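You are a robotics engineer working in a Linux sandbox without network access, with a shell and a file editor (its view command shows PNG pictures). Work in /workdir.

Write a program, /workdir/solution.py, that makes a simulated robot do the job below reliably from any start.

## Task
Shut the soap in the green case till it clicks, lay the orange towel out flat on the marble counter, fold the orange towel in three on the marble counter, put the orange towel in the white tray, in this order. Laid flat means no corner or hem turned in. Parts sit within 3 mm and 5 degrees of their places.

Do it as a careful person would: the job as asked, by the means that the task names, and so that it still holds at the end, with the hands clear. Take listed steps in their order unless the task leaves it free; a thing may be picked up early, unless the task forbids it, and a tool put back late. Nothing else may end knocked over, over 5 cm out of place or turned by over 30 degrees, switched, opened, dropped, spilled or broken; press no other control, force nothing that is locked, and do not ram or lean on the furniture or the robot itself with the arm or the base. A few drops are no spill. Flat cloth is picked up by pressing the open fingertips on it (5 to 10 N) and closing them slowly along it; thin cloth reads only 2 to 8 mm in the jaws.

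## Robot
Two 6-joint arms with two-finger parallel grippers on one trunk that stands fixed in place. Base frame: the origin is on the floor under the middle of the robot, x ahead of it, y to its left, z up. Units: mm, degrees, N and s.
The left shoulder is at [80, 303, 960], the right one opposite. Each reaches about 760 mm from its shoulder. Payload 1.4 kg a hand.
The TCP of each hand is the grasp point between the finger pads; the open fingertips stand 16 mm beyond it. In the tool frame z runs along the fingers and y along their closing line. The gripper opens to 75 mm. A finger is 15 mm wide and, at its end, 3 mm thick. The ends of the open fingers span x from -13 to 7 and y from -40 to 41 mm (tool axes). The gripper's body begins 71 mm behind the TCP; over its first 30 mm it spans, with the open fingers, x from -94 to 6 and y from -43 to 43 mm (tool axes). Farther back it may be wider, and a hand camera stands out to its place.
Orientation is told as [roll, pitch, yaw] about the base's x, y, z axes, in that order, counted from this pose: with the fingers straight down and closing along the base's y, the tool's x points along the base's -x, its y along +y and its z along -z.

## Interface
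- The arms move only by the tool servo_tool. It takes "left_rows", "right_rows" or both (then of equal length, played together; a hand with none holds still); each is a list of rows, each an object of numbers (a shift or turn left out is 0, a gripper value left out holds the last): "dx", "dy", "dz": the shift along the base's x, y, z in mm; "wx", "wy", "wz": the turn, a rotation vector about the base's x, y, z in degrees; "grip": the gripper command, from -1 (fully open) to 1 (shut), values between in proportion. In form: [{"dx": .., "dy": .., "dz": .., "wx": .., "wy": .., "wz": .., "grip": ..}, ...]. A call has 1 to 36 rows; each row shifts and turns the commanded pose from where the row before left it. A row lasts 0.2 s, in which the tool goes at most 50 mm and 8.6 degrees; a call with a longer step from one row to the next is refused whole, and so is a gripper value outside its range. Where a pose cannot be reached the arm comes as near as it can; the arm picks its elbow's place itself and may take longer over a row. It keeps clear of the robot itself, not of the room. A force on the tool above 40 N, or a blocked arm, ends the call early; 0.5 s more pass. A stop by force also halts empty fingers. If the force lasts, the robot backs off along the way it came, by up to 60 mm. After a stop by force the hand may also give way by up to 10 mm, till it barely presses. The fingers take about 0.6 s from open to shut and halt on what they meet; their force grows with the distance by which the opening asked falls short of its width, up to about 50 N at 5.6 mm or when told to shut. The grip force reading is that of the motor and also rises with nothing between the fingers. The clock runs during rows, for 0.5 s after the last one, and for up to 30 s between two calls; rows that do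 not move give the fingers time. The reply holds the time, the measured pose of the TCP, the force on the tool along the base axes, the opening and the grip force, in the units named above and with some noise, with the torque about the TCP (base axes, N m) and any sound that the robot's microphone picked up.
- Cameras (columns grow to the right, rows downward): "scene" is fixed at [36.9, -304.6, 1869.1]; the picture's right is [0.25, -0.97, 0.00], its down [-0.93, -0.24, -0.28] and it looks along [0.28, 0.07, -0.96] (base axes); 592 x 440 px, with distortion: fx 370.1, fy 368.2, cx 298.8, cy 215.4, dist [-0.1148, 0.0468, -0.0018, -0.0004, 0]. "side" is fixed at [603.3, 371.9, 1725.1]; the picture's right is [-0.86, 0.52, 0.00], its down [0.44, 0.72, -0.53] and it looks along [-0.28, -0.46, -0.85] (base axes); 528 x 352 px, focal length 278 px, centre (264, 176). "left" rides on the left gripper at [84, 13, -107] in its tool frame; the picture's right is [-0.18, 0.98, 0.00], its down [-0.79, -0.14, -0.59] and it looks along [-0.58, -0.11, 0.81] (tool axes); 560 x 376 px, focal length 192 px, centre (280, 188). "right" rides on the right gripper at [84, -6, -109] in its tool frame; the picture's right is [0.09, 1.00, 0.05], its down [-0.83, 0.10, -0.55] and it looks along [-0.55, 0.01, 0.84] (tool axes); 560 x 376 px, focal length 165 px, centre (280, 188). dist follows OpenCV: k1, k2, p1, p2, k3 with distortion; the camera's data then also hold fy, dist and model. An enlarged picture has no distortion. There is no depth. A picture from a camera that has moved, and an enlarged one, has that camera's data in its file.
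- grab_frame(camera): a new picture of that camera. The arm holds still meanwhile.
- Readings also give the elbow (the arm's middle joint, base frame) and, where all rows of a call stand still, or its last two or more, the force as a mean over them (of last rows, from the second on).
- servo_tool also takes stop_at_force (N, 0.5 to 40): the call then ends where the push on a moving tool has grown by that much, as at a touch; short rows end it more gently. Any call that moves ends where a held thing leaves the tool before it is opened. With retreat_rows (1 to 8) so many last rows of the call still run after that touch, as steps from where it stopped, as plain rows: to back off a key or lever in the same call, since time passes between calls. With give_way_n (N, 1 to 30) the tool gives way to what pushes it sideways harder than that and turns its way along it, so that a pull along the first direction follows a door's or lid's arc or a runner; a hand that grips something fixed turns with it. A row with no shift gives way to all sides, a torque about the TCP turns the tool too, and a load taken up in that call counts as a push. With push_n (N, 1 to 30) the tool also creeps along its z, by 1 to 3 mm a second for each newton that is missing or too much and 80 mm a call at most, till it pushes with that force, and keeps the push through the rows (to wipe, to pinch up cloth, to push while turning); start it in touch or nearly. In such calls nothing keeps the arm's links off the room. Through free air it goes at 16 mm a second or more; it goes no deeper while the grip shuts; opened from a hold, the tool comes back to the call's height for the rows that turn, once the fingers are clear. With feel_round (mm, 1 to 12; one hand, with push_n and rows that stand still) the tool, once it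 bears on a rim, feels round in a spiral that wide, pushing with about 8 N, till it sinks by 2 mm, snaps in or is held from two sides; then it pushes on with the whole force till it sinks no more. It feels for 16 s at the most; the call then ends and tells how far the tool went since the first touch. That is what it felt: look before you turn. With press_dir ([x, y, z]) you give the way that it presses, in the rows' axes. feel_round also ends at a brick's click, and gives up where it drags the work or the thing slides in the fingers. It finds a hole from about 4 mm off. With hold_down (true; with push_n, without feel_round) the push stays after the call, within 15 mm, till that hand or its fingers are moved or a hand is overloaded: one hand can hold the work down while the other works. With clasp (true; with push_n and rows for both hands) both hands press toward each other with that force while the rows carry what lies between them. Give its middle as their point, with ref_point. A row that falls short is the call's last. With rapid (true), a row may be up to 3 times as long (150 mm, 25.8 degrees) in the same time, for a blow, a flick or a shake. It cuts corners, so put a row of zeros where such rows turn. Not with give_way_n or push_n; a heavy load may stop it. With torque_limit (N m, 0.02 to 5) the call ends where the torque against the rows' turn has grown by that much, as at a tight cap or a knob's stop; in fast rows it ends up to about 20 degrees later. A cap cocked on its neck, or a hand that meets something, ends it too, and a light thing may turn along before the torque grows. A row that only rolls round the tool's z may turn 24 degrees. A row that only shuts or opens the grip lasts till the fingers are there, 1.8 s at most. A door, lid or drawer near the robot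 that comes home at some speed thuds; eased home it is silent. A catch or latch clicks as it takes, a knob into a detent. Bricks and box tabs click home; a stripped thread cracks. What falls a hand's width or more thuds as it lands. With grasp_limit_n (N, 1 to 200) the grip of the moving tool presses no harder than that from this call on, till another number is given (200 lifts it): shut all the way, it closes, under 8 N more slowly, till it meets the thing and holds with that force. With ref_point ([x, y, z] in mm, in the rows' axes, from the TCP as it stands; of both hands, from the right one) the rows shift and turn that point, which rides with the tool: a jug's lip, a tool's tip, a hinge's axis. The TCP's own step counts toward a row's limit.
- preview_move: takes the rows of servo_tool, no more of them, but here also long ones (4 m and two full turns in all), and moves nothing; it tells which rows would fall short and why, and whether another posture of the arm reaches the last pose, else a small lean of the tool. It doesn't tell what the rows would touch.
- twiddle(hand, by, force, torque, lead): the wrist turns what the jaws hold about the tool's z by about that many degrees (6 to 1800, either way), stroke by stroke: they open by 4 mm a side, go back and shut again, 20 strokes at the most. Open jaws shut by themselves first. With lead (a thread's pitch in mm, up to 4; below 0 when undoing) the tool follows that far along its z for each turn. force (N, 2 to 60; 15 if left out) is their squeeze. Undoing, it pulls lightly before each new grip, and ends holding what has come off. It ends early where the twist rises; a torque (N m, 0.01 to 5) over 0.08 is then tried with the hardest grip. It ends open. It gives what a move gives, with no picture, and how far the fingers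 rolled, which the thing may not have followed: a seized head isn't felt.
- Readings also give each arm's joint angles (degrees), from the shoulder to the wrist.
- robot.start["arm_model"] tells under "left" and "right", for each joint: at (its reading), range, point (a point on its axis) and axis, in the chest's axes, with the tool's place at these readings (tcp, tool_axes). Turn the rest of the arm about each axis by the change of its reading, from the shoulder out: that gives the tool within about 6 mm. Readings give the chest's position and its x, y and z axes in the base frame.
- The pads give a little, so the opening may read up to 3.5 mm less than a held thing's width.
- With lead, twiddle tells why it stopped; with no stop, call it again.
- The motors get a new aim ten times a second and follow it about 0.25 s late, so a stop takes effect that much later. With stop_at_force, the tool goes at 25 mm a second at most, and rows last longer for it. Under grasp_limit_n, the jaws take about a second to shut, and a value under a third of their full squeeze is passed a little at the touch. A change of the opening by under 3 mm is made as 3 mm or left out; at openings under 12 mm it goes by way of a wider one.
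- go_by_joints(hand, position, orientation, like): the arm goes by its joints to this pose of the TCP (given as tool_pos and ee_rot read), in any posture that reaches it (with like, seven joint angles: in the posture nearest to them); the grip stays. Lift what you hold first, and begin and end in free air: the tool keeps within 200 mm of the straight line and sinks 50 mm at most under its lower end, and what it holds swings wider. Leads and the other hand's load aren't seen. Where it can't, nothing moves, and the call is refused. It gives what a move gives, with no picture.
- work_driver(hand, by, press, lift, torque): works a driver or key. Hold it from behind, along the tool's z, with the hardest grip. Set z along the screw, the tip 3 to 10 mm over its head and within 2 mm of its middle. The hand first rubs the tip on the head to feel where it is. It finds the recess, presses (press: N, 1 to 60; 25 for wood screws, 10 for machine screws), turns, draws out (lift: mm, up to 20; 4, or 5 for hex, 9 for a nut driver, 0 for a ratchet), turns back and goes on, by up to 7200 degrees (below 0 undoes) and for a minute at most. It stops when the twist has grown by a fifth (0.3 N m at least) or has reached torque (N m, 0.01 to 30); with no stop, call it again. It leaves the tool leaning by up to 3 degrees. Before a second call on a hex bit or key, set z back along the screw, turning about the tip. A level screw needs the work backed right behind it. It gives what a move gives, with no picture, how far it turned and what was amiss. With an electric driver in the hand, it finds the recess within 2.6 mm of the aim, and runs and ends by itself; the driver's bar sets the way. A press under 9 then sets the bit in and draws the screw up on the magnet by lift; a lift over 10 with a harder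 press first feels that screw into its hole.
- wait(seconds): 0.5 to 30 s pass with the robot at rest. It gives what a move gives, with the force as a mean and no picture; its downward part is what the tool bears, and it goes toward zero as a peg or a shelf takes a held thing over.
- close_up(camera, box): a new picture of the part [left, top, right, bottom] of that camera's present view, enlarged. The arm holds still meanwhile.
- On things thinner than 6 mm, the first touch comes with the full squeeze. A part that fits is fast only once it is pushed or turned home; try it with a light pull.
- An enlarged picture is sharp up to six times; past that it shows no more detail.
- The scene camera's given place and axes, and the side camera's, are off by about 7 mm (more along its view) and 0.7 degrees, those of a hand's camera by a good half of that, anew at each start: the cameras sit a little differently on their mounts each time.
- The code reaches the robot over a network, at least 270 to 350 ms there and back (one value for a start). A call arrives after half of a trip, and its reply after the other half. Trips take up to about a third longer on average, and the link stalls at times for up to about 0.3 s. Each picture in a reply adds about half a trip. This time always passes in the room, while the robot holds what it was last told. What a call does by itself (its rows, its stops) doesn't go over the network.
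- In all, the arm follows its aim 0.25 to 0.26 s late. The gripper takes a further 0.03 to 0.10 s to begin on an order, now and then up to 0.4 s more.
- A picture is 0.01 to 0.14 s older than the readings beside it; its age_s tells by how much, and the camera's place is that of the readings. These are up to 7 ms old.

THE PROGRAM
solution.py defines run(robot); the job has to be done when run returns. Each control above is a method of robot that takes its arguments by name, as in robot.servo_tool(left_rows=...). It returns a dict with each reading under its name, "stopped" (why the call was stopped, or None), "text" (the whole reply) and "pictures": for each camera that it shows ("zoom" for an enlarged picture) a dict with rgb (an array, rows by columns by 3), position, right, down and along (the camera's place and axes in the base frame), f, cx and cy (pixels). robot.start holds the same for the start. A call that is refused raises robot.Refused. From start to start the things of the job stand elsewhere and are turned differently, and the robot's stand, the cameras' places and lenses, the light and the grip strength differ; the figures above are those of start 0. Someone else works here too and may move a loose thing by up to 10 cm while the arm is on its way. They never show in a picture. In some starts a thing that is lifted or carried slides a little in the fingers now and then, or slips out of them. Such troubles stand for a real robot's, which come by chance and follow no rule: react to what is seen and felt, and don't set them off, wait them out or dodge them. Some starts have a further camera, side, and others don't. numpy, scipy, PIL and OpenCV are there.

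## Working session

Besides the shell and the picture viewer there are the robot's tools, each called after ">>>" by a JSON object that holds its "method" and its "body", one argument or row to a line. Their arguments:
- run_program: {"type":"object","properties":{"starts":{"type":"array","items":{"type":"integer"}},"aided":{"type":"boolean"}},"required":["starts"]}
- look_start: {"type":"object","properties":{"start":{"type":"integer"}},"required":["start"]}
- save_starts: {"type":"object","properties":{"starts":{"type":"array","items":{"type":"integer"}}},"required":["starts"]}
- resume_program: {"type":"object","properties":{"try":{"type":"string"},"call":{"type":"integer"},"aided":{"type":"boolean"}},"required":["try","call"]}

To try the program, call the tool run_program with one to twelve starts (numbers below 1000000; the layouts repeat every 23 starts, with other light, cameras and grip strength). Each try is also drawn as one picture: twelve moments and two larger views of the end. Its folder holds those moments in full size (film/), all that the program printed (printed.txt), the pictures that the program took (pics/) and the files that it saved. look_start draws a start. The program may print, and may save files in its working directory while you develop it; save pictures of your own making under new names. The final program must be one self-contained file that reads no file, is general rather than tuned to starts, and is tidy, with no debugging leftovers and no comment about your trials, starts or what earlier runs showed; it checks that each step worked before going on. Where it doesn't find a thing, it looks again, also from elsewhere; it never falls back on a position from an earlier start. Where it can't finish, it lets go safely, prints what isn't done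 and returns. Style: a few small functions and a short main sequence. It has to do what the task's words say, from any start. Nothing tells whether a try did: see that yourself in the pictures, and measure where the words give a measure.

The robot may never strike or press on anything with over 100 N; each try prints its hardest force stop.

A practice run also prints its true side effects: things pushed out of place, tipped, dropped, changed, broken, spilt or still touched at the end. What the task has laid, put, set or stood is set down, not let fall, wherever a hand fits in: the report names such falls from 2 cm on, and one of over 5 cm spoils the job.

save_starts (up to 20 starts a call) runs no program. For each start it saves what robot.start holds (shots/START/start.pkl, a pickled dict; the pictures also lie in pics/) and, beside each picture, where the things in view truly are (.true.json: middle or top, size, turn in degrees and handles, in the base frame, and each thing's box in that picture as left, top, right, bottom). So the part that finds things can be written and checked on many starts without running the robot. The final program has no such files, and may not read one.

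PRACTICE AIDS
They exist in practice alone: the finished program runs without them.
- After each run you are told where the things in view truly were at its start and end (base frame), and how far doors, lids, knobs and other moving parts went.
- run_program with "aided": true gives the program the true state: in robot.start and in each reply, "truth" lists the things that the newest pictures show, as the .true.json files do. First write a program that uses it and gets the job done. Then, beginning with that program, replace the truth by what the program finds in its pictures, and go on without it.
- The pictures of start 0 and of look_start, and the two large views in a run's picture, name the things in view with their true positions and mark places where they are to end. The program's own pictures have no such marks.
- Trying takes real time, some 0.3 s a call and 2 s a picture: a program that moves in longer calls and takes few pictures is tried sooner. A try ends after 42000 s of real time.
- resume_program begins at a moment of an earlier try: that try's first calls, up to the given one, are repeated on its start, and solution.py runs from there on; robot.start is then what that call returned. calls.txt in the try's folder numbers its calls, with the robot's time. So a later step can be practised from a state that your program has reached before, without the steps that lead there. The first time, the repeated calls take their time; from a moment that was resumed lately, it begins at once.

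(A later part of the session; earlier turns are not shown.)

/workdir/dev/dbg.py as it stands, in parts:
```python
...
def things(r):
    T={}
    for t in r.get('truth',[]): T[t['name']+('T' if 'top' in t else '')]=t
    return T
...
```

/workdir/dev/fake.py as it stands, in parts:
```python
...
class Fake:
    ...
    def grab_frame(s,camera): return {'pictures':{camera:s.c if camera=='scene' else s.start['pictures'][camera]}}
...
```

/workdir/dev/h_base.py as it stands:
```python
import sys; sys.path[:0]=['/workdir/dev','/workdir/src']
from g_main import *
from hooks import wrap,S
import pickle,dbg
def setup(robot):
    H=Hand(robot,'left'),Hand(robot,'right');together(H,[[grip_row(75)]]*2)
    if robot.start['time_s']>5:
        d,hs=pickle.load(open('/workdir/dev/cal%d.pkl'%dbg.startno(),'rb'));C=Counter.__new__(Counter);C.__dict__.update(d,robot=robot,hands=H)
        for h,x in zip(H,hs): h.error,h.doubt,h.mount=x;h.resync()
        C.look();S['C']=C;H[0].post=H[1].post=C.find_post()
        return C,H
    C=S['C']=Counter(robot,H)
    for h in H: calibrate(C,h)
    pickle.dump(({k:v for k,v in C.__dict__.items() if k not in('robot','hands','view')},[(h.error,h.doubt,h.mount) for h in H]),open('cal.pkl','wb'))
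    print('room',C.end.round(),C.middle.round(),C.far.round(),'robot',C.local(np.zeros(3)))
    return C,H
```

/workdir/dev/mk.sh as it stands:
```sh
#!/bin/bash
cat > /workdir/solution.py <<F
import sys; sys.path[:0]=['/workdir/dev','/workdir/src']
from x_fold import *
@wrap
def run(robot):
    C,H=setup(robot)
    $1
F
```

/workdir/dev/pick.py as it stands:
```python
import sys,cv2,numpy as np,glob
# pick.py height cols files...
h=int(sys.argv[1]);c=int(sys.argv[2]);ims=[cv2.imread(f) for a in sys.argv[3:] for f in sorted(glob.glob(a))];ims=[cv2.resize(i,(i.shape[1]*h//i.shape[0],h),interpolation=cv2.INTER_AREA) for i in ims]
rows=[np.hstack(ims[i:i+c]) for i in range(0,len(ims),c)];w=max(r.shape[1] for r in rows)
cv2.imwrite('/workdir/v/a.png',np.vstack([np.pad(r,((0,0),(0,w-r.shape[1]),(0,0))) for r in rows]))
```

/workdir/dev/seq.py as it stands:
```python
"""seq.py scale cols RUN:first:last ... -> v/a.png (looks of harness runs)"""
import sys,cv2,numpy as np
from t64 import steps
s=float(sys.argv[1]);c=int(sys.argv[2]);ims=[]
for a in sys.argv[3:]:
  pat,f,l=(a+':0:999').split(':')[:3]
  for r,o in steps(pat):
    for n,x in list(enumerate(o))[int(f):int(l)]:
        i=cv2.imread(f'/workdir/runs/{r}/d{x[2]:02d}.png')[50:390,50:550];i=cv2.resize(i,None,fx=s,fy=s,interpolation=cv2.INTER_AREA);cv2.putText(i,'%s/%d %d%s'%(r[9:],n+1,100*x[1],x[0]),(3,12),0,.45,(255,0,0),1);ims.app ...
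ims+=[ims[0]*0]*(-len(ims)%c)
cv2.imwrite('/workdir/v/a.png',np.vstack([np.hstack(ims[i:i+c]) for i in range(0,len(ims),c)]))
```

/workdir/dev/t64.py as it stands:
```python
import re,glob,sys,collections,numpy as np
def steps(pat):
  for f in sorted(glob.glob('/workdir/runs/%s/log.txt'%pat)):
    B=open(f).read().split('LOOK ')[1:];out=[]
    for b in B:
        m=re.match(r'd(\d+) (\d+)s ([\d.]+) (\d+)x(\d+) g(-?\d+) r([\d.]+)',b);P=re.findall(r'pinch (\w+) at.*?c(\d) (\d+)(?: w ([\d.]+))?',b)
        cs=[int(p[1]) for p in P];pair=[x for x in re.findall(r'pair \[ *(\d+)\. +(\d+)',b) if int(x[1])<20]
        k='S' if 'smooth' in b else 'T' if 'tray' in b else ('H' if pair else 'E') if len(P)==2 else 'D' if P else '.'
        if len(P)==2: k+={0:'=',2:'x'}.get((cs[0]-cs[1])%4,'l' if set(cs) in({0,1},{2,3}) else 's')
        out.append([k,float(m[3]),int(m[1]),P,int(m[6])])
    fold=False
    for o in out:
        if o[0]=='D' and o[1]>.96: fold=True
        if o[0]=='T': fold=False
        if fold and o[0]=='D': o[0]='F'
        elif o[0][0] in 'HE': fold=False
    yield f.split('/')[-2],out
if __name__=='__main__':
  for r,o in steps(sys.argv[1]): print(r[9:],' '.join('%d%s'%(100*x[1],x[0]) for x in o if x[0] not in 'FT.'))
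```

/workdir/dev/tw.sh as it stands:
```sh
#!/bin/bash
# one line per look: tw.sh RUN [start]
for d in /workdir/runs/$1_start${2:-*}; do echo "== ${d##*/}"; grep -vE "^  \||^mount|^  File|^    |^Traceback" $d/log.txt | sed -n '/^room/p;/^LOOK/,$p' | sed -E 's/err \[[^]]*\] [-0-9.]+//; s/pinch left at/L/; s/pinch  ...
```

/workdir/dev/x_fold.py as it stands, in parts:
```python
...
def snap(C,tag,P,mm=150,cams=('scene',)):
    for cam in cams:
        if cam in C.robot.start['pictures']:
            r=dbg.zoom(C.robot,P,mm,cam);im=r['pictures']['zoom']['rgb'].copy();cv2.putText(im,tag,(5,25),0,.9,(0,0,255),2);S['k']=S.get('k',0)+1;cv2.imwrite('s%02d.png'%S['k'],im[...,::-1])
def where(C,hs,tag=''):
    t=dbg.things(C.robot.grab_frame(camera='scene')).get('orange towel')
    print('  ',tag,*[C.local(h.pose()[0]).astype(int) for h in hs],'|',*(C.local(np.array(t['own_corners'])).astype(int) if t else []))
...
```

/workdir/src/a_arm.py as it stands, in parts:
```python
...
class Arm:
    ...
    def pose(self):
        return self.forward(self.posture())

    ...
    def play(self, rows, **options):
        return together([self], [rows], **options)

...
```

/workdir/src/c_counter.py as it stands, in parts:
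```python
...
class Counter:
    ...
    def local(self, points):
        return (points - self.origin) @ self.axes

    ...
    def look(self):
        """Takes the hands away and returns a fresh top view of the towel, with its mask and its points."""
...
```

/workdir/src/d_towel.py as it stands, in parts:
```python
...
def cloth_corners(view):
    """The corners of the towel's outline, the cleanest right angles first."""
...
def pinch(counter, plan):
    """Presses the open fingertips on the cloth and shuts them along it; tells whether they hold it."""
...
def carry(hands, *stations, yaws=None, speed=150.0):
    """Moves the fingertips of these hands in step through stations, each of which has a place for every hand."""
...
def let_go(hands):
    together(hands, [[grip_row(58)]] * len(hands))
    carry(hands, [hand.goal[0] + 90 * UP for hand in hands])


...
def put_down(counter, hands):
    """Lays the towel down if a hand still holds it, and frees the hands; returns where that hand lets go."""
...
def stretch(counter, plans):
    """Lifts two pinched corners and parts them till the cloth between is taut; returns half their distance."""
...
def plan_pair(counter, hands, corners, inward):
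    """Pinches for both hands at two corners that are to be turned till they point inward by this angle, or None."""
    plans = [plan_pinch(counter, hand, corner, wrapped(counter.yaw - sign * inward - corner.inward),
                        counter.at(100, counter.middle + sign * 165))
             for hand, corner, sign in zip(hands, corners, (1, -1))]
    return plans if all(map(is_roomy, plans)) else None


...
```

```bash
cd /workdir; W=170 dev/tw.sh 079; cd dev; python seq.py 0.33 8 079_start30 && cp ../v/a.png ../v/b.png; python seq.py 0.33 8 079_start127
```

```text
== 079_start127
room 163 -67 255 robot [-408.2 48.1 -765 ] 
d1 46s 0.34 217x155 g28 r0.66 0.33 ns R [41 -375] y19 l0 c3 35 w 5.4 
d2 98s 0.40 118x353 g28 r0.31 0.41 L [105 88] y-65 l10 c3 37 w 6.6 R [149 -268] y-36 l15 c1 31 w 5.1 
d3 171s 0.61 161x378 g35 r0.12 0.59 pair [387 51] pair [366 1] pair [370 7] L [260 65] y-20 l40 c3 39 w 8.1 R [95 -212] y11 l5 c2 35 w 4.2 
d4 227s 0.61 181x334 g40 r0.43 0.6 R [195 -226] y-32 l30 c1 30 w 7.2 
d5 275s 0.45 141x303 g21 r0.51 0.44 R [195 -161] y-15 l30 c3 71 w 7.8 
d6 325s 0.42 133x298 g10 r0.38 0.42 R [47 -132] y52 l0 c1 32 w 4.5 
d7 368s 0.40 109x359 g26 r0.43 0.39 pair [348 5] L [110 111] y-83 l5 c2 37 w 8.1 R [107 -177] y55 l5 c3 27 w 7.2 
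d8 431s 0.41 110x357 g21 r0.30 0.41 R [102 -292] y91 l0 c0 32 w 6.6 
d9 485s 0.40 125x312 g30 r0.18 0.4 pair [345 28] pair [363 8] L [105 111] y-33 l5 c0 38 w 6.9 R [80 -207] y51 l0 c2 39 w 7.8 
d10 550s 0.50 148x359 g57 r0.45 0.5 R [167 -53] y56 l30 c3 61 w 4.5 
d11 604s 0.54 163x341 g54 r0.51 0.53 pair [356 5] L [77 109] y-45 l0 c3 33 w 7.2 ns R [23 -202] y33 l0 c2 38 w 9 
d12 671s 0.60 170x349 g15 r0.44 0.59 pair [360 31] pair [364 25] R [157 -238] y-3 l15 c1 33 w 7.5 
d13 719s 0.49 133x355 g19 r0.14 0.48 pair [346 10] pair [410 31] pair [360 21] pair [408 2] L [113 119] y-32 l5 c1 37 (left hand): the held thing left the tool w 6.6 R [9
d14 783s 0.83 204x385 g5 r0.17 0.8 smooth 10 R [191 -71] y23 l30 c3 172 | [-4.8 -1.3 6.6] 10 slid [5.7 4.7 12.2] 
d15 809s 0.83 204x383 g8 r0.17 0.79 smooth 10 ns R [210 -70] y23 l35 c3 159 | [1.2 0.4 8.5] 10 slid [8.9 4.3 13.1] 
d16 834s 0.81 202x377 g8 r0.09 0.78 pair [351 3] pair [393 2] pair [357 1] L [62 86] y-28 l0 c1 38 w 5.7 R [81 -223] y49 l0 c0 35 w 4.2 
d17 895s 0.84 206x385 g7 r0.19 0.81 smooth 13 ns R [194 -67] y24 l35 c3 167 | [-0.5 -0.6 8.3] 13 slid [9.4 4.4 13.5] 
d18 920s 0.82 205x380 g9 r0.18 0.79 smooth -12 ns R [87 -63] y28 l10 c1 188 | [-9.2 -4.1 10.2] 12 slid [20.2 3.9 10 ] 
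d19 946s 0.85 207x383 g8 r0.19 0.83 smooth 11 R [214 -62] y102 l30 c3 161 | [-5.8 -2.7 8.2] 11 slid [8.1 4.8 10.8] 
d20 977s 0.82 203x378 g8 r0.06 0.79 pair [396 2] pair [361 1] L [217 116] y33 l40 c2 28 w 8.1 R [232 -213] y-1 l35 c3 33 w 5.4 
d21 1037s 0.84 201x390 g9 r0.05 0.81 pair [394 1] ns L [76 93] y-57 l0 c1 37 w 5.4 R [87 -250] y56 l0 c0 34 w 6.3 
d22 1101s 0.87 208x391 g7 r0.41 0.84 smooth 32 R [194 -75] y23 l35 c2 195 | [-0.3 -0.3 6.8] 32 slid [7 3.2 8.3] 
d23 1132s 0.95 234x380 g17 r0.05 0.91 pair [395 2] pair [374 1] L [235 94] y21 l40 c2 35 w 6.6 ns R [196 -247] y-34 l30 c3 15 w 6.6 
d24 1198s 0.89 220x384 g10 r0.05 0.86 ns R [93 -261] y65 l0 c0 34 w 4.5 a_arm.Failed: the towel does not lie flat 

== 079_start30
room -150 -380 232 robot [-380.3 -12.7 -765 ] 
d1 51s 0.34 220x148 g25 r0.63 0.31 R [69 -639] y-113 l0 c0 38 w 4.9 
d2 101s 0.25 151x183 g39 r0.95 0.3 R [16 -394] y-16 l0 c2 32 w 0 
d3 127s 0.25 153x176 g43 r0.88 0.32 R [5 -402] y2 l0 c2 32 w 0 
d4 152s 0.25 152x177 g43 r0.97 0.33 R [4 -414] y0 l0 c2 31 w 4.1 
d5 197s 0.43 239x181 g33 r0.45 0.4 R [155 -477] y89 l0 c1 43 w 5.2 
d6 246s 0.53 159x362 g47 r0.45 0.5 pair [383 6] pair [383 6] L [21 -216] y-27 l35 c1 66 w 6.7 R [169 -516] y-25 l10 c0 15 w 5.2 
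d7 323s 0.73 199x351 g23 r0.45 0.67 pair [374 1] R [14 -230] y-28 l0 c1 13 w 7 
d8 369s 0.86 216x370 g43 r0.39 0.78 L [73 -211] y-83 l40 c1 68 w 7 R [26 -560] y-118 l0 c3 57 w 4.9 
d9 442s 0.60 152x387 g20 r0.19 0.55 pair [376 2] pair [382 23] pair [397 35] tow [35 -215 0] ns R [15 -298] y-10 l0 c2 66 w 4.6 
d10 467s 0.58 154x365 g7 r0.50 0.54 pair [327 2] pair [400 30] pair [395 5] L [102 -189] y-50 l40 c1 45 w 7.5 R [164 -524] y-36 l10 c3 84 w 7 stopped: ["left hand out of 
d11 538s 0.63 147x405 g13 r0.19 0.57 R [74 -570] y54 l0 c0 59 w 4.6 
d12 580s 0.49 153x330 g35 r0.52 0.45 pair [379 28] L [50 -187] y-73 l30 c0 51 w 7 R [164 -516] y-55 l10 c1 130 w 7.5 
d13 654s 0.41 107x364 g5 r0.47 0.37 pair [397 15] tow [35 -215 0] R [87 -235] y119 l0 c0 58 w 5.8 
d14 689s 0.41 110x359 g7 r0.53 0.38 pair [387 18] L [44 -212] y-45 l35 c0 61 w 5.8 R [118 -546] y-120 l0 c2 60 w 5.8 
d15 762s 0.57 167x340 g56 r0.36 0.52 pair [384 3] pair [392 5] tow [35 -215 0] R [6 -240] y1 l0 c0 69 w 8.7 
d16 793s 0.57 163x331 g39 r0.35 0.52 pair [370 4] pair [378 9] L [23 -208] y-56 l30 c0 60 w 8.1 ns R [6 -537] y3 l0 c1 69 w 5.8 stopped: ["left hand out of reach approach
d17 867s 0.60 170x349 g43 r0.42 0.56 R [12 -295] y11 l0 c3 53 w 10.4 
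d18 905s 0.48 145x330 g26 r0.25 0.47 pair [363 3] ns L [31 -184] y-4 l40 c3 8 w 8.7 R [124 -493] y-44 l0 c2 28 w 4.1 
d19 966s 0.59 202x324 g45 r0.26 0.55 pair [346 4] pair [393 5] L [65 -219] y-74 l40 c3 21 w 9 ns R [7 -500] y7 l0 c1 62 w 5.5 
d20 1045s 0.53 148x350 g41 r0.51 0.51 R [131 -495] y26 l0 c2 6 w 5.8 
d21 1097s 0.56 138x377 g37 r0.35 0.52 ns L [36 -175] y-54 l30 c2 57 w 7 R [130 -539] y-79 l0 c0 42 w 5.8 
d22 1173s 0.69 198x392 g40 r0.09 0.64 pair [394 1] pair [394 28] L [65 -205] y-63 l35 c2 54 w 4.6 ns R [19 -550] y-148 l0 c3 63 w 5.8 
d23 1247s 0.94 224x389 g29 r0.04 0.85 pair [381 1] pair [402 20] tow [35 -215 0] ns R [6 -218] y-6 l0 c2 66 w 8.7 
d24 1281s 0.95 224x391 g31 r0.05 0.86 pair [393 1] ns L [17 -199] y-36 l30 c2 57 w 5.8 ns R [5 -544] y2 l0 c3 66 w 6.1 stopped: ["left hand out of reach approached as far
```

View /workdir/v/b.png

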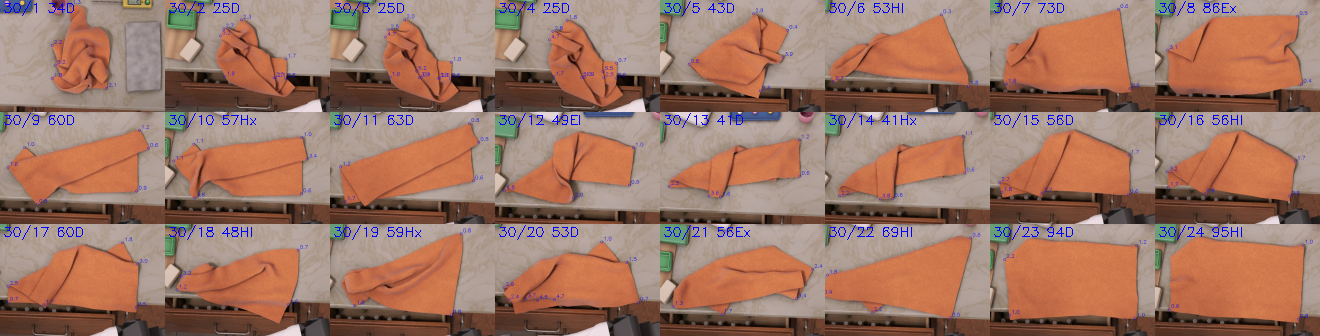

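View /workdir/v/a.png

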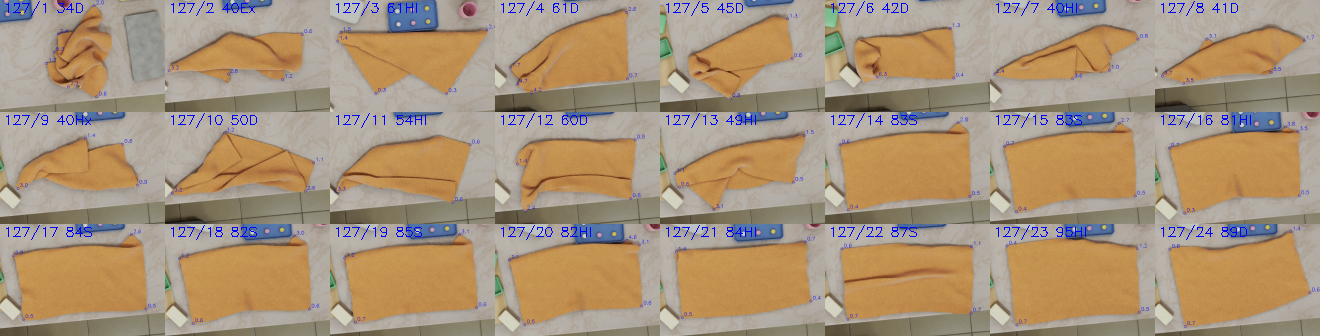

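```bash
cd /workdir; cut -c1-220 runs/076_start127/log.txt | grep -v "^  |" | head -40; ls runs/076_start127 | tr '\n' ' '; tail -2 runs/076_start127/calls.txt
cd dev; cat > t92.py <<'E'
import re,glob,numpy as np,ast
for f in sorted(glob.glob('/workdir/runs/0[5-9]*/log.txt')):
    s=open(f).read();m=re.search(r'room (\S+) (\S+) (\S+) robot \[ *(\S+)',s);B=s.split('LOOK ')[1:];out=[]
    for b,c in zip(B,B[1:]):
        P=re.findall(r'pinch (\w+) at \[ *(\S+)\. .*?c(\d) (\d+)',b)
        if len(P)!=2 or {int(p[2]) for p in P} not in({0,1},{2,3}) or 'pair' not in b or max(int(p[3]) for p in P)>48: continue
        n=re.match(r'd(\d+) (\d+)s ([\d.]+) (\d+)x(\d+) g(-?\d+) r([\d.]+) (\S+) (\[\[.*\]\])',c)
        if not n: continue
        oc=np.array(ast.literal_eval(n[9]));h=[int(p[2]) for p in P];o=[i for i in range(4) if i not in h]
        out.append('%s%d/%d/%d'%('T' if oc[h,0].mean()<oc[o,0].mean() else 'A',100*float(n[3]),int(n[6]),100*float(n[7])))
    if out and m: print(f.split('/')[-2].replace('_start',':'),m[3][:3],m[4][:4],*out)
E
python t92.py
```

```text
mount [-2.8  1.  -1.3] touch 2.8 -0.09
mount [-0.5 -1.9  1.3] touch 2.3 -0.09
room 163.0 -67.0 255.0 robot [-408.2   48.1 -765. ]

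LOOK d1 46s 0.34 217x155 g28 r0.67 0.33 [[125, -239, 5], [218, -355, 5], [286, -397, 10], [8, -383, 6]]
ns   pinch right at [  42. -376.] yaw 19 lean 0 err [-0.8  0.2  2.8] 5.0 c3 35 w 5.4

LOOK d2 94s 0.58 142x378 g31 r0.30 0.56 [[15, 9, 5], [160, -301, 11], [55, -139, 5], [99, 143, 5]]
  pair [341.  77.]
  pinch left at [112. 108.] yaw 87 lean 0 err [ 1.8 -1.   3.6] 4.2 c3 37 w 4.5
  pinch right at [ 144. -275.] yaw 113 lean 0 err [-0.  -0.2  3.7] 5.9 c1 32 w 4.2
   taut [ 99 151 276] [  97 -281  275] | [103  37 121] [  91 -303  290] [  79 -155  109] [105 178 288]
   start [-36  92 169] [ -36 -338  168] | [-13 -21  12] [ -35 -359  186] [ -41 -216    3] [-28 116 182]

LOOK d3 156s 0.62 168x381 g40 r0.11 0.61 [[74, -14, 5], [258, -342, 13], [47, -222, 6], [235, 117, 17]]
  pinch right at [  83. -216.] yaw 20 lean 0 err [0.1 0.4 4.6] 6.0 c2 36 w 4.5

LOOK d4 198s 0.48 155x317 g54 r0.46 0.47 [[154, -275, 5], [76, -96, 36], [102, 140, 25], [63, -217, 13]]
  pinch left at [114. 106.] yaw -73 lean 5 err [-0.4 -1.2  0.7] 6.7 c2 37 w 8.1
  pinch right at [ 141. -246.] yaw 116 lean 0 err [-0.2  1.5  3.1] 7.2 c0 33 w 4.5
   taut [100 145 277] [  99 -278  275] | [  93 -305  296] [ 65 -42 219] [ 87 177 303] [  88 -141  120]
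   start [-38  91 166] [ -36 -328  167] | [ -33 -354  190] [-70 -98 110] [-38 118 201] [ -29 -195    8]

LOOK d5 276s 0.44 136x351 g35 r0.37 0.44 [[230, -353, 26], [149, -105, 11], [254, 112, 11], [69, -205, 5]]
  pinch right at [ 106. -202.] yaw 12 lean 5 err [-0.1 -0.7  2.3] 4.8 c3 36 w 5.1

LOOK d6 326s 0.52 155x339 g46 r0.43 0.51 [[36, -87, 5], [115, -302, 11], [114, -237, 32], [106, 139, 19]]
  pinch left at [111. 103.] yaw 86 lean 0 err [-0.1  1.1  0.1] 5.4 c3 37 w 8.4
  pinch right at [ 110. -272.] yaw -77 lean 0 err [-1.3  1.3  2.8] 6.4 c1 31 w 5.4
   taut [101 152 275] [  97 -283  271] | [ 84  24 139] [  89 -312  290] [ 108 -163  103] [106 181 282]
   start [-35  93 167] [ -42 -340  165] | [-51 -30  30] [ -43 -368  184] [ -32 -222   -6] [-27 121 177]

LOOK d7 395s 0.63 170x375 g46 r0.09 0.61 [[74, -38, 5], [250, -358, 11], [51, -224, 7], [242, 106, 12]]
  pair [366.  17.]
  pair [379.  36.]
  pinch left at [112. -43.] yaw -16 lean 25 err [ 3.9 -4.5  5.5] 5.6 c0 37 w 6.3
ns   pinch right at [ 240. -331.] yaw -32 lean 40 err [ 6.6 -0.1  8.3] 4.1 c1 30 w 5.1
   taut [100  95 278] [  97 -227  276] | [ 73 113 288] [  89 -239  299] [  91 -234   81] [116 144  95]
   start [247  91 217] [ 249 -226  215] | [221 112 216] [ 233 -238  232] [ 258 -229   14] [263 134  38]

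cal.pkl calls.txt d01.png d02.png d03.png d04.png d05.png d06.png d07.png d08.png film film.png log.txt look01.pkl look02.pkl look03.pkl look04.pkl look05.pkl look06.pkl look07.pkl look08.pkl pics printed.txt s01.png s02.png s03.png s04.png s05.png s06.png s07.png s08.png sight.txt solution.py 246 507.4 s servo_tool
247 509.0 s servo_tool
052:27 253 -374 A85/7/13
053:13 232 -283 T98/5/10
053:27 253 -374 T75/49/25 T78/26/31
053:3 252 -217 T90/10/24 T95/3/12
053:7 232 -308 T93/28/18 A100/10/6
054:14 232 -293 T73/17/46 A95/9/4 T98/8/14
054:18 257 -337 T51/27/46 T60/22/48 A67/20/40 T70/27/47 T79/16/53 A101/8/3
054:3 252 -217 T80/36/20 T86/6/20
054:45 232 -407 T97/4/5
059:115 232 -337 T34/26/50 T72/20/34 T79/21/44 T88/33/30 T52/50/62 T84/32/32 T85/38/34 T101/6/4 T99/6/8 T102/5/4 T100/6/4 T101/5/5
059:116 232 -453 T98/26/13 T87/25/12 T85/26/13 T87/21/13 T94/7/33
059:117 245 -265 T88/5/28
059:121 240 -217 T86/6/46 T78/43/21 T89/32/20 T90/31/10 T98/6/5 T55/20/25 A59/42/21 A45/39/21 A45/45/24 A56/32/42 A100/4/10
059:123 232 -325 T99/10/7
059:124 258 -263 T93/46/9 T99/6/12
059:126 232 -227 T79/25/27 A91/8/9 A86/13/13 T88/6/8 A87/14/9 T87/14/9 A90/9/10 T89/11/8 A91/7/9 A88/9/9 A87/8/9 T86/8/8 A87/8/9 T87/9/8 A86/11/10 T86/7/8 A89/9/10 T88/11/8 A91/8/9 A87/8/9 T86/5/9
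076:127 255 -408 T89/41/33
079:127 255 -408 T61/40/43 T41/21/30 T60/15/44 T83/5/17 T84/7/19 A84/9/5 T87/7/41 A89/10/5
079:30 232 -380 A59/45/26
```

```bash
cd /workdir; grep "^LOOK" runs/079_start127/log.txt | tail -12 | cut -c6-; grep "^LOOK" runs/059_start126/log.txt | sed -n '6,10p' | cut -c6-; grep -A6 "LOOK d16\|LOOK d21" runs/079_start127/log.txt | grep "  |" | tr '\n' ' '; tail -3 runs/076_start127/log.txt; cd dev; python pick.py 300 4 ../runs/076_start127/s0[78].png ../runs/079_start127/d{17,21}.png
```

```text
d13 719s 0.49 133x355 g19 r0.14 0.48 [[65, -207, 5], [81, 138, 10], [6, 45, 5], [204, -179, 9]]
d14 783s 0.83 204x385 g5 r0.17 0.8 [[12, -252, 7], [2, 119, 7], [172, 124, 5], [240, -235, 10]]
d15 809s 0.83 204x383 g8 r0.17 0.79 [[31, -252, 5], [14, 112, 7], [188, 126, 5], [257, -220, 10]]
d16 834s 0.81 202x377 g8 r0.09 0.78 [[54, -246, 5], [31, 107, 7], [203, 130, 5], [267, -217, 12]]
d17 895s 0.84 206x385 g7 r0.19 0.81 [[14, -252, 6], [12, 122, 7], [200, 136, 5], [244, -226, 10]]
d18 920s 0.82 205x380 g9 r0.18 0.79 [[36, -244, 5], [23, 114, 6], [199, 137, 5], [263, -215, 11]]
d19 946s 0.85 207x383 g8 r0.19 0.83 [[36, -250, 5], [24, 123, 6], [199, 137, 5], [263, -215, 11]]
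d20 977s 0.82 203x378 g8 r0.06 0.79 [[58, -242, 6], [33, 116, 7], [207, 142, 5], [264, -214, 11]]
d21 1037s 0.84 201x390 g9 r0.05 0.81 [[64, -274, 8], [49, 119, 7], [223, 122, 5], [200, -271, 5]]
d22 1101s 0.87 208x391 g7 r0.41 0.84 [[-6, -258, 5], [6, 117, 9], [222, 117, 5], [165, -268, 5]]
d23 1132s 0.95 234x380 g17 r0.05 0.91 [[19, -264, 6], [13, 114, 10], [257, 121, 5], [183, -256, 5]]
d24 1198s 0.89 220x384 g10 r0.05 0.86 [[76, -291, 5], [7, 97, 9], [248, 122, 5], [235, -249, 5]]
d24 497s 0.86 212x384 g13 r0.13 0.83 [[183, -8, -3], [242, -394, -3], [0, -384, -3], [59, 6, -1]]
d25 546s 0.88 214x391 g6 r0.08 0.83 [[186, -8, -4], [234, -398, -3], [-9, -365, -3], [51, 13, 2]]
d26 617s 0.87 215x386 g14 r0.09 0.83 [[192, -33, -3], [238, -399, -1], [-1, -386, -3], [50, 3, -3]]
d27 665s 0.87 215x387 g14 r0.09 0.83 [[189, -27, -4], [229, -404, -1], [-13, -367, -4], [46, 5, 1]]
d28 729s 0.90 218x388 g9 r0.10 0.86 [[192, -37, -4], [239, -404, -3], [3, -385, -3], [52, 6, 0]]
  | 269 3   | 303 3   | 319 5   | 335 5   File "/workdir/src/d_towel.py", line 360, in lay_out
    raise Failed("the towel does not lie flat")
a_arm.Failed: the towel does not lie flat
```

View /workdir/v/a.png

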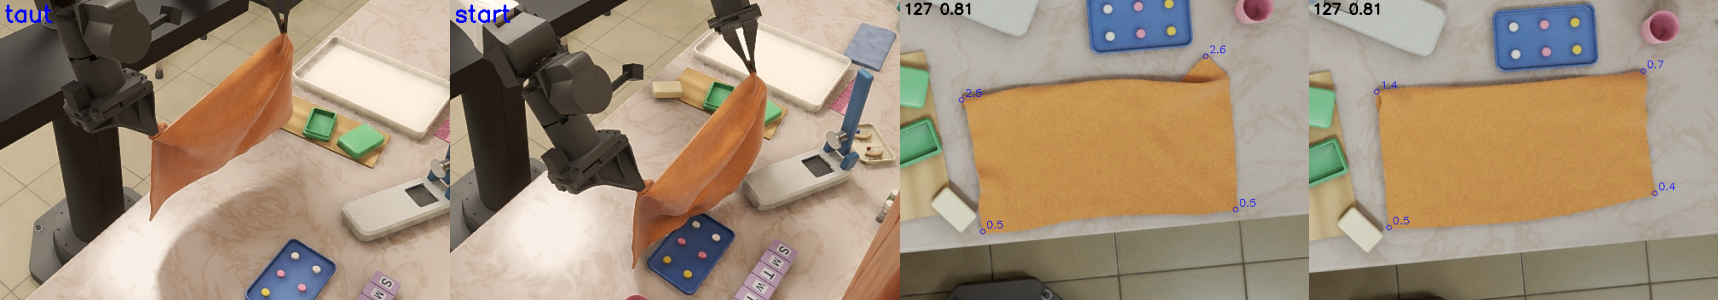

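```bash
cd /workdir; awk '$2>778 && $2<792' runs/079_start127/calls.txt | tr '\n' ';'; cp runs/079_start127/cal.pkl dev/cal127.pkl; cp runs/079_start30/cal.pkl dev/cal30.pkl
cat >> dev/x_fold.py <<'E'
PATHS={'old':([(-5,260),(-5,225)],[(-65,185),(-190,50),(-220,20)],200),
'old+':([(-5,260),(-5,225)],[(-75,190),(-200,65),(-235,20)],200),
'shal':([(0,260),(0,240)],[(-100,195),(-185,100),(-235,20)],110),
'd205':([(0,260),(0,210)],[(-110,197),(-190,100),(-235,20)],150),
'd190':([(0,260),(0,195)],[(-135,185),(-200,95),(-235,20)],150),
'd220':([(0,260),(0,225)],[(-85,208),(-180,115),(-235,20)],150)}
def paths(C,H,names,reps=1):
    cs=cloth_corners(C.view);pair=[min(cs,key=lambda c:C.local(c.place)@[1,-s,0]) for s in(1,-1)]
    plans=plan_pair(C,H,pair,45)
    if not(plans and all(pinch(C,p) for p in plans) and carry(H,[h.goal[0]+100*UP for h in H])): return put_down(C,H)
    half=stretch(C,plans)
    if not half: return put_down(C,H)
    sides=min(C.middle,C.end-65-half)+np.array([half,-half])
    for i,name in enumerate(names*reps):
        a,b,v=PATHS[name];st=lambda w:[[C.at(C.far+d,s,h) for s in sides] for d,h in w]
        if i: carry(H,*st([(-190,130),(-110,250),(-90,275)]));H[0].play([{}]*4)
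        carry(H,*st(a));z=[int(C.local(h.pose()[0])[2]) for h in H]
        if not carry(H,*st(b),speed=v): return put_down(C,H)
        t=dbg.things(C.robot.grab_frame(camera='side' if 'side' in C.robot.start['pictures'] else 'scene')).get('orange towel') or dbg.things(C.robot.grab_frame(camera='right')).get('orange towel')
        print('P',name,z,t['lies_open'],np.sort(C.local(np.array(t['own_corners']))[:,0]-C.far)[2:].astype(int),round(t['top_z']-765))
    carry(H,[h.goal[0]-18*UP for h in H],speed=60);let_go(H);C.look();DBG('look',C)
E
dev/mk.sh "DBG('look',C);paths(C,H,list(PATHS),2);paths(C,H,list(PATHS),1)"
```

```text
351 783.8 s servo_tool;352 784.1 s grab_frame;353 784.7 s close_up;354 785.2 s close_up;355 785.8 s close_up;356 786.3 s close_up;357 786.9 s grab_frame;
```

>>> {"method": "resume_program", "body": {
  "try": "079_start127",
  "call": 351,
  "aided": true
}}

```text
start 127: the program ran to its end; ended at 979 s after 107 calls; force stops 0; side effects: none; picture: runs/080_start127/film.png
truly, at the start (base frame, mm): green soap case middle [542.0, 220.0, 782.0], turned 22.0 degrees; small soap cake middle [449.0, 156.0, 784.0], turned 138.0 degrees; soap case lid middle [628.0, 237.0, 783.0], turned -10.0 degrees; orange towel middle [581.0, -333.0, 786.0], its own corners [[558.0, -238.0, 770.0], [661.0, -345.0, 770.0], [733.0, -380.0, 775.0], [454.0, -392.0, 771.0]], 33% lying open; marble counter top [543.0, 238.0, 767.0], turned -84.0 degrees; white tray top [544.0, 419.0, 771.0], turned 7.0 degrees; white tray middle [544.0, 419.0, 780.0], turned 7.0 degrees; soap board middle [552.0, 231.0, 770.0], turned 11.0 degrees
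truly, at the end (base frame, mm): green soap case middle [542.0, 220.0, 782.0], turned 22.0 degrees; small soap cake middle [449.0, 156.0, 784.0], turned 137.0 degrees; soap case lid middle [628.0, 237.0, 783.0], turned -10.0 degrees; orange towel middle [511.0, -80.0, 770.0], its own corners [[408.0, -280.0, 760.0], [374.0, 104.0, 760.0], [612.0, 127.0, 770.0], [596.0, -248.0, 770.0]], 96% lying open; marble counter top [543.0, 238.0, 767.0], turned -84.0 degrees; white tray top [544.0, 419.0, 771.0], turned 7.0 degrees
truly, parts that move: top hearing drawer slides from 0 (shut) to 380 (open) mm: 0 at the start, 0 to 0 on the way, 0 at the end; crusher lever turns from 0 (shut) to 80 (open) degrees: 80 at the start, 80 to 80 on the way, 80 at the end; sunday lid turns from 0 (shut) to 115 (open) degrees: -0 at the start, -0 to -0 on the way, -0 at the end; monday lid turns from 0 (shut) to 115 (open) degrees: -0 at the start, -0 to -0 on the way, -0 at the end; wednesday lid turns from 0 (shut) to 115 (open) degrees: -0 at the start, -0 to -0 on the way, -0 at the end; tuesday lid turns from 0 (shut) to 115 (open) degrees: -0 at the start, -0 to -0 on the way, -0 at the end; thursday lid turns from 0 (shut) to 115 (open) degrees: -0 at the start, -0 to -0 on the way, -0 at the end; saturday lid turns from 0 (shut) to 115 (open) degrees: -0 at the start, -0 to -0 on the way, -0 at the end
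[0.83, 0.99]
```

```bash
cd /workdir; grep -v "^  |" runs/080_start127/log.txt | cut -c1-130 | grep .
```

```text
LOOK d1 788s 0.83 204x386 g5 r0.17 0.8 [[12, -252, 7], [2, 119, 7], [172, 124, 5], [240, -235, 10]]
ns   pinch left at [32. 97.] yaw -39 lean 0 err [ 2.  -1.8  3.8] 4.2 c1 37 w 5.4
ns   pinch right at [  41. -231.] yaw 49 lean 0 err [-0.6  2.1  3. ] 6.3 c0 36 w 4.2
P old [225, 218] 0.82 [-85 -75] 31
P old+ [227, 218] 0.83 [-80 -80] 32
P shal [241, 234] 0.75 [-109  -71] 33
P d205 [213, 206] 0.76 [-118  -51] 33
P d190 [195, 191] 0.7 [-141  -66] 32
P d220 [230, 220] 0.78 [-108  -45] 34
P old [229, 218] 0.87 [-65 -25] 30
P old+ [229, 218] 0.88 [-68 -39] 31
P shal [245, 234] 0.81 [-101  -47] 33
P d205 [212, 208] 0.77 [-118  -47] 31
P d190 [195, 191] 0.74 [-111  -67] 32
P d220 [229, 220] 0.83 [-98 -40] 30
LOOK d2 967s 0.99 235x389 g19 r0.06 0.96 [[-27, -268, -5], [-26, 117, -5], [212, 118, 5], [162, -253, 5]]
```

```bash
cd /workdir; cat >> dev/x_fold.py <<'E'
def film(C,H,ways):
    cs=cloth_corners(C.view);pair=[min(cs,key=lambda c:C.local(c.place)@[1,-s,0]) for s in(1,-1)]
    plans=plan_pair(C,H,pair,45)
    if not(plans and all(pinch(C,p) for p in plans) and carry(H,[h.goal[0]+100*UP for h in H])): return put_down(C,H)
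    half=stretch(C,plans);print('half',half)
    sides=min(C.middle,C.end-65-half)+np.array([half,-half])
    for d,h,s in ways:
        carry(H,[C.at(C.far+d,y,h) for y in sides]);where(C,H,'%d,%d'%(d,h))
        if s: snap(C,'%d,%d'%(d,h),C.at(170,C.middle,60),240,('side',))
E
dev/mk.sh "film(C,H,[(-150,280,1),(-5,280,1),(-5,250,0),(-5,225,1),(-35,205,1),(-65,185,1),(-100,150,1),(-150,95,1),(-190,50,1),(-220,20,0)])"
```

```text
(no output)
```

>>> {"method": "resume_program", "body": {
  "try": "079_start127",
  "call": 351,
  "aided": true
}}

```text
start 127: the program ran to its end; ended at 861 s after 59 calls; force stops 0; side effects: wash towel is still touched; picture: runs/081_start127/film.png
truly, at the start (base frame, mm): green soap case middle [542.0, 220.0, 782.0], turned 22.0 degrees; small soap cake middle [449.0, 156.0, 784.0], turned 138.0 degrees; soap case lid middle [628.0, 237.0, 783.0], turned -10.0 degrees; orange towel middle [581.0, -333.0, 786.0], its own corners [[558.0, -238.0, 770.0], [661.0, -345.0, 770.0], [733.0, -380.0, 775.0], [454.0, -392.0, 771.0]], 33% lying open; marble counter top [543.0, 238.0, 767.0], turned -84.0 degrees; white tray top [544.0, 419.0, 771.0], turned 7.0 degrees; white tray middle [544.0, 419.0, 780.0], turned 7.0 degrees; soap board middle [552.0, 231.0, 770.0], turned 11.0 degrees
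truly, at the end (base frame, mm): green soap case middle [542.0, 220.0, 782.0], turned 22.0 degrees; small soap cake middle [449.0, 156.0, 784.0], turned 137.0 degrees; soap case lid middle [628.0, 237.0, 783.0], turned -10.0 degrees; orange towel middle [542.0, -63.0, 776.0], its own corners [[439.0, -257.0, 797.0], [405.0, 98.0, 794.0], [601.0, 143.0, 770.0], [640.0, -226.0, 770.0]], 75% lying open; marble counter top [543.0, 238.0, 767.0], turned -84.0 degrees; white tray top [544.0, 419.0, 771.0], turned 7.0 degrees; soap board middle [552.0, 231.0, 770.0], turned 11.0 degrees; tablet middle [710.0, -162.0, 774.0], turned 6.0 degrees; tablet middle [706.0, -117.0, 774.0], turned 6.0 degrees; top hearing drawer middle [596.0, 28.0, 585.0], slid to 0.0 (shut 0.0, open 380.0); medicine cup middle [742.0, -274.0, 788.0], turned 6.0 degrees; tablet middle [701.0, -72.0, 774.0], turned 6.0 degrees; tablet counting tray middle [726.0, -115.0, 772.0], turned -84.0 degrees; tablet middle [750.0, -158.0, 774.0], turned 6.0 degrees; tablet middle [746.0, -113.0, 774.0], turned 6.0 degrees; tablet middle [741.0, -68.0, 774.0], turned 6.0 degrees
truly, parts that move: crusher lever turns from 0 (shut) to 80 (open) degrees: 80 at the start, 80 to 80 on the way, 80 at the end; sunday lid turns from 0 (shut) to 115 (open) degrees: -0 at the start, -0 to -0 on the way, -0 at the end; monday lid turns from 0 (shut) to 115 (open) degrees: -0 at the start, -0 to -0 on the way, -0 at the end; top hearing drawer slides from 0 (shut) to 380 (open) mm: 0 at the start, 0 to 0 on the way, 0 at the end; saturday lid turns from 0 (shut) to 115 (open) degrees: -0 at the start, -0 to -0 on the way, -0 at the end
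None
```

```bash
cd /workdir; cut -c1-150 runs/081_start127/log.txt | grep . | sed -E 's/ +/ /g'; cd dev; python pick.py 330 4 ../runs/081_start127/s0*.png
```

```text
ns pinch left at [32. 97.] yaw -39 lean 0 err [ 3.1 -1.9 4.1] 3.1 w 5.4
ns pinch right at [ 40. -231.] yaw 49 lean 0 err [0.2 2.4 2.8] 7.3 w 6.0
 | 288 7
 | 304 5
 | 320 6
 | 336 18
half 164.12214958810043
 -150,280 [109 89 288] [ 102 -225 277] | [ 71 -249 275] [ 77 106 275] [ 85 122 125] [ 147 -234 107]
 -5,280 [253 91 285] [ 247 -224 273] | [ 222 -248 255] [229 107 259] [205 103 124] [ 271 -230 105]
 -5,250 [254 90 256] [ 248 -224 243] | [ 222 -248 227] [229 106 231] [213 107 92] [ 282 -226 74]
 -5,225 [253 90 232] [ 248 -224 218] | [ 220 -248 204] [227 108 208] [216 110 66] [ 287 -227 49]
 -35,205 [225 91 211] [ 220 -223 205] | [ 190 -247 196] [197 109 192] [214 123 41] [ 287 -228 41]
 -65,185 [192 92 189] [ 188 -225 179] | [ 156 -248 175] [161 110 174] [186 130 18] [ 225 -237 5]
 -100,150 [159 90 158] [ 153 -225 148] | [ 120 -248 150] [127 109 149] [207 135 5] [ 215 -243 5]
 -150,95 [112 88 105] [ 103 -225 90] | [ 71 -248 102] [ 78 108 105] [207 135 5] [ 213 -243 5]
 -190,50 [65 91 52] [ 64 -225 45] | [ 35 -247 62] [ 32 112 59] [207 135 5] [ 211 -241 5]
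 -220,20 [39 88 23] [ 36 -225 15] | [ 5 -247 32] [ 5 108 29] [203 135 5] [ 208 -235 5]
```

View /workdir/v/a.png

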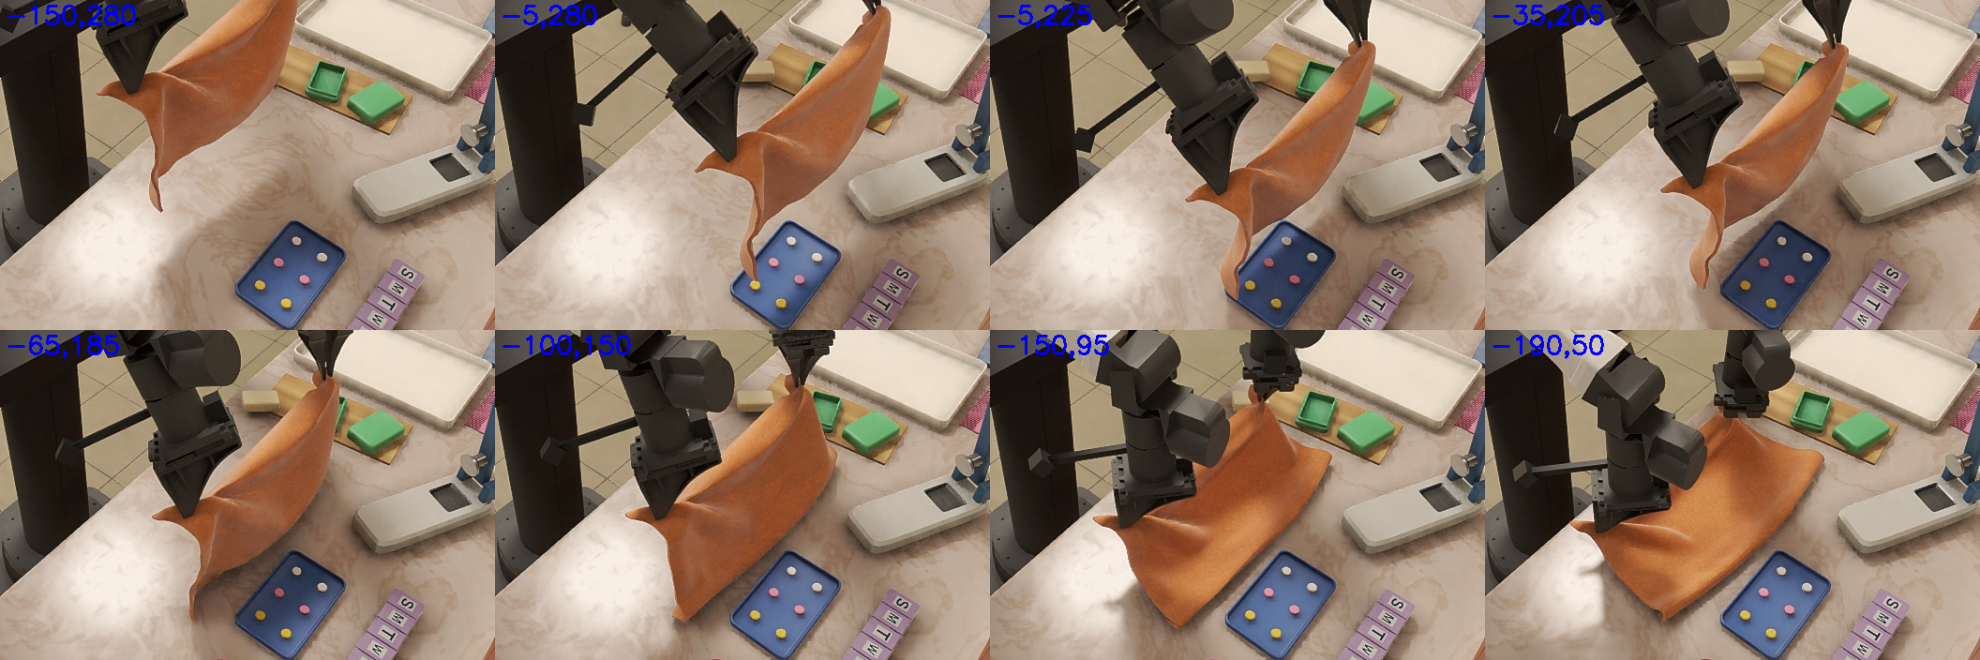

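```bash
cd /workdir; cat >> dev/x_fold.py <<'E'
for z in(195,180,165,150): PATHS['z%d'%z]=([(-5,260),(-5,z)],[(-120,z-30),(-185,85),(-220,20)],150)
PATHS['f180']=([(-5,260),(-5,180)],[(-120,150),(-185,85),(-220,20)],240)
PATHS['up']=([(-5,260),(-5,170)],[(-60,150),(-125,165),(-185,95),(-220,20)],150)
E
python - <<'E'
s=open('/workdir/dev/x_fold.py').read()
s=s.replace("""round(t['top_z']-765))
""","""round(t['top_z']-765));snap(C,name,C.at(140,C.middle,0),230,('side',))
""");open('/workdir/dev/x_fold.py','w').write(s)
E
dev/mk.sh "paths(C,H,['z195','z180','z165','z150','f180','up'],2)"
```

```text
(no output)
```

>>> {"method": "resume_program", "body": {
  "try": "079_start127",
  "call": 351,
  "aided": true
}}

```text
start 127: the program ran to its end; ended at 976 s after 112 calls; force stops 0; side effects: none; picture: runs/082_start127/film.png
truly, at the start (base frame, mm): green soap case middle [542.0, 220.0, 782.0], turned 22.0 degrees; small soap cake middle [449.0, 156.0, 784.0], turned 138.0 degrees; soap case lid middle [628.0, 237.0, 783.0], turned -10.0 degrees; orange towel middle [581.0, -333.0, 786.0], its own corners [[558.0, -238.0, 770.0], [661.0, -345.0, 770.0], [733.0, -380.0, 775.0], [454.0, -392.0, 771.0]], 33% lying open; marble counter top [543.0, 238.0, 767.0], turned -84.0 degrees; white tray top [544.0, 419.0, 771.0], turned 7.0 degrees; white tray middle [544.0, 419.0, 780.0], turned 7.0 degrees; soap board middle [552.0, 231.0, 770.0], turned 11.0 degrees
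truly, at the end (base frame, mm): green soap case middle [542.0, 220.0, 782.0], turned 22.0 degrees; small soap cake middle [449.0, 156.0, 784.0], turned 137.0 degrees; soap case lid middle [628.0, 237.0, 783.0], turned -10.0 degrees; orange towel middle [521.0, -71.0, 771.0], its own corners [[428.0, -274.0, 771.0], [384.0, 116.0, 771.0], [622.0, 134.0, 770.0], [655.0, -259.0, 770.0]], 98% lying open; marble counter top [543.0, 238.0, 767.0], turned -84.0 degrees; white tray top [544.0, 419.0, 771.0], turned 7.0 degrees
truly, parts that move: crusher lever turns from 0 (shut) to 80 (open) degrees: 80 at the start, 80 to 80 on the way, 80 at the end; sunday lid turns from 0 (shut) to 115 (open) degrees: -0 at the start, -0 to -0 on the way, -0 at the end; monday lid turns from 0 (shut) to 115 (open) degrees: -0 at the start, -0 to -0 on the way, -0 at the end; top hearing drawer slides from 0 (shut) to 380 (open) mm: 0 at the start, 0 to 0 on the way, 0 at the end; saturday lid turns from 0 (shut) to 115 (open) degrees: -0 at the start, -0 to -0 on the way, -0 at the end
[1.02]
```

```bash
cd /workdir; grep -v "^  |" runs/082_start127/log.txt | cut -c1-130 | grep . | sed -E 's/ +/ /g'; cd dev; python pick.py 200 6 ../runs/082_start127/s*.png
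```

```text
ns pinch left at [32. 97.] yaw -39 lean 0 err [ 1.5 -1.2 3.4] 4.3 w 5.4
ns pinch right at [ 40. -231.] yaw 49 lean 0 err [0.2 2.3 3. ] 5.8 w 4.5
P z195 [197, 192] 0.8 [-39 -30] 39
P z180 [182, 175] 0.83 [-33 -16] 39
P z165 [169, 163] 0.85 [-24 -15] 39
P z150 [155, 148] 0.86 [-24 -15] 39
P f180 [186, 176] 0.85 [-27 -25] 38
P up [169, 165] 0.78 [-45 -35] 40
P z195 [199, 190] 0.8 [-57 -41] 39
P z180 [186, 177] 0.85 [-23 -22] 39
P z165 [168, 163] 0.87 [-22 -16] 39
P z150 [155, 148] 0.88 [-21 -14] 39
P f180 [182, 176] 0.85 [-25 -23] 39
P up [177, 167] 0.8 [-38 -37] 39
LOOK d1 972s 1.02 243x390 g7 r0.07 0.98 [[-7, -263, 6], [-15, 128, 6], [223, 124, 5], [220, -269, 5]]
```

View /workdir/v/a.png

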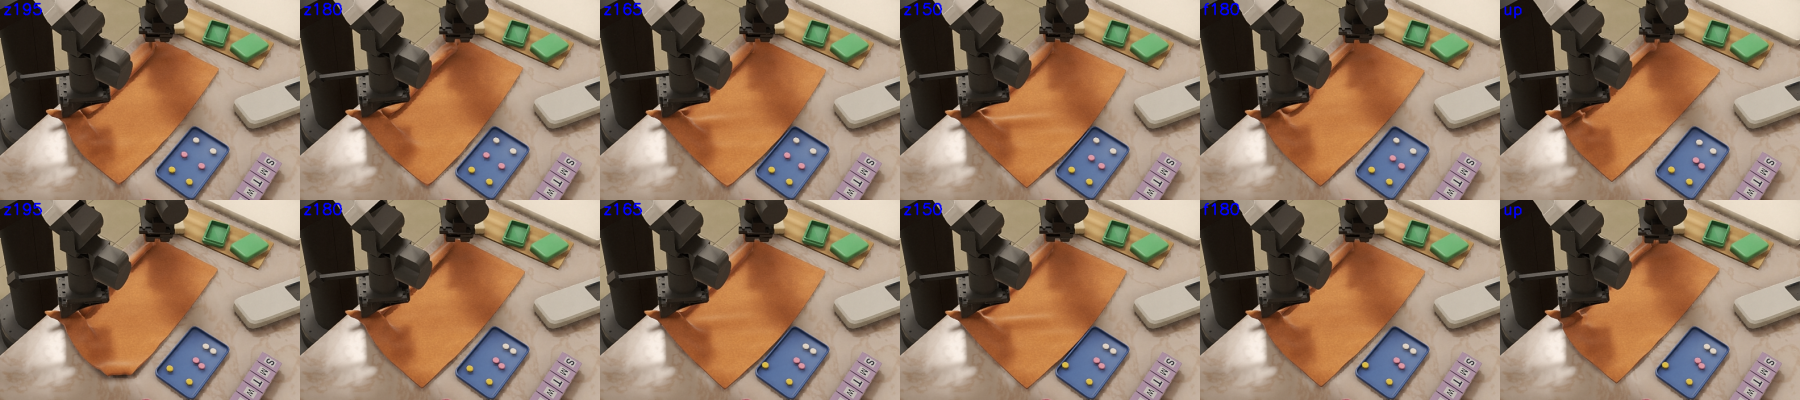

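```bash
cd /workdir; cat >> dev/x_fold.py <<'E'
for d,z,e in((35,165,220),(35,150,220),(50,165,220),(50,150,230),(35,175,230)): PATHS['%d/%d/%d'%(d,z,e)]=([(-d,260),(-d,z)],[(-115-d*.6,z-30),(30-e,80),(-e,20)],170)
PATHS['sw']=([(-15,260),(-15,225)],[(-50,160),(-140,130),(-190,80),(-220,20)],240)
E
dev/mk.sh "paths(C,H,['50/165/220','50/150/230','sw','35/175/230','35/165/220','35/150/220'],2)"
```

```text
(no output)
```

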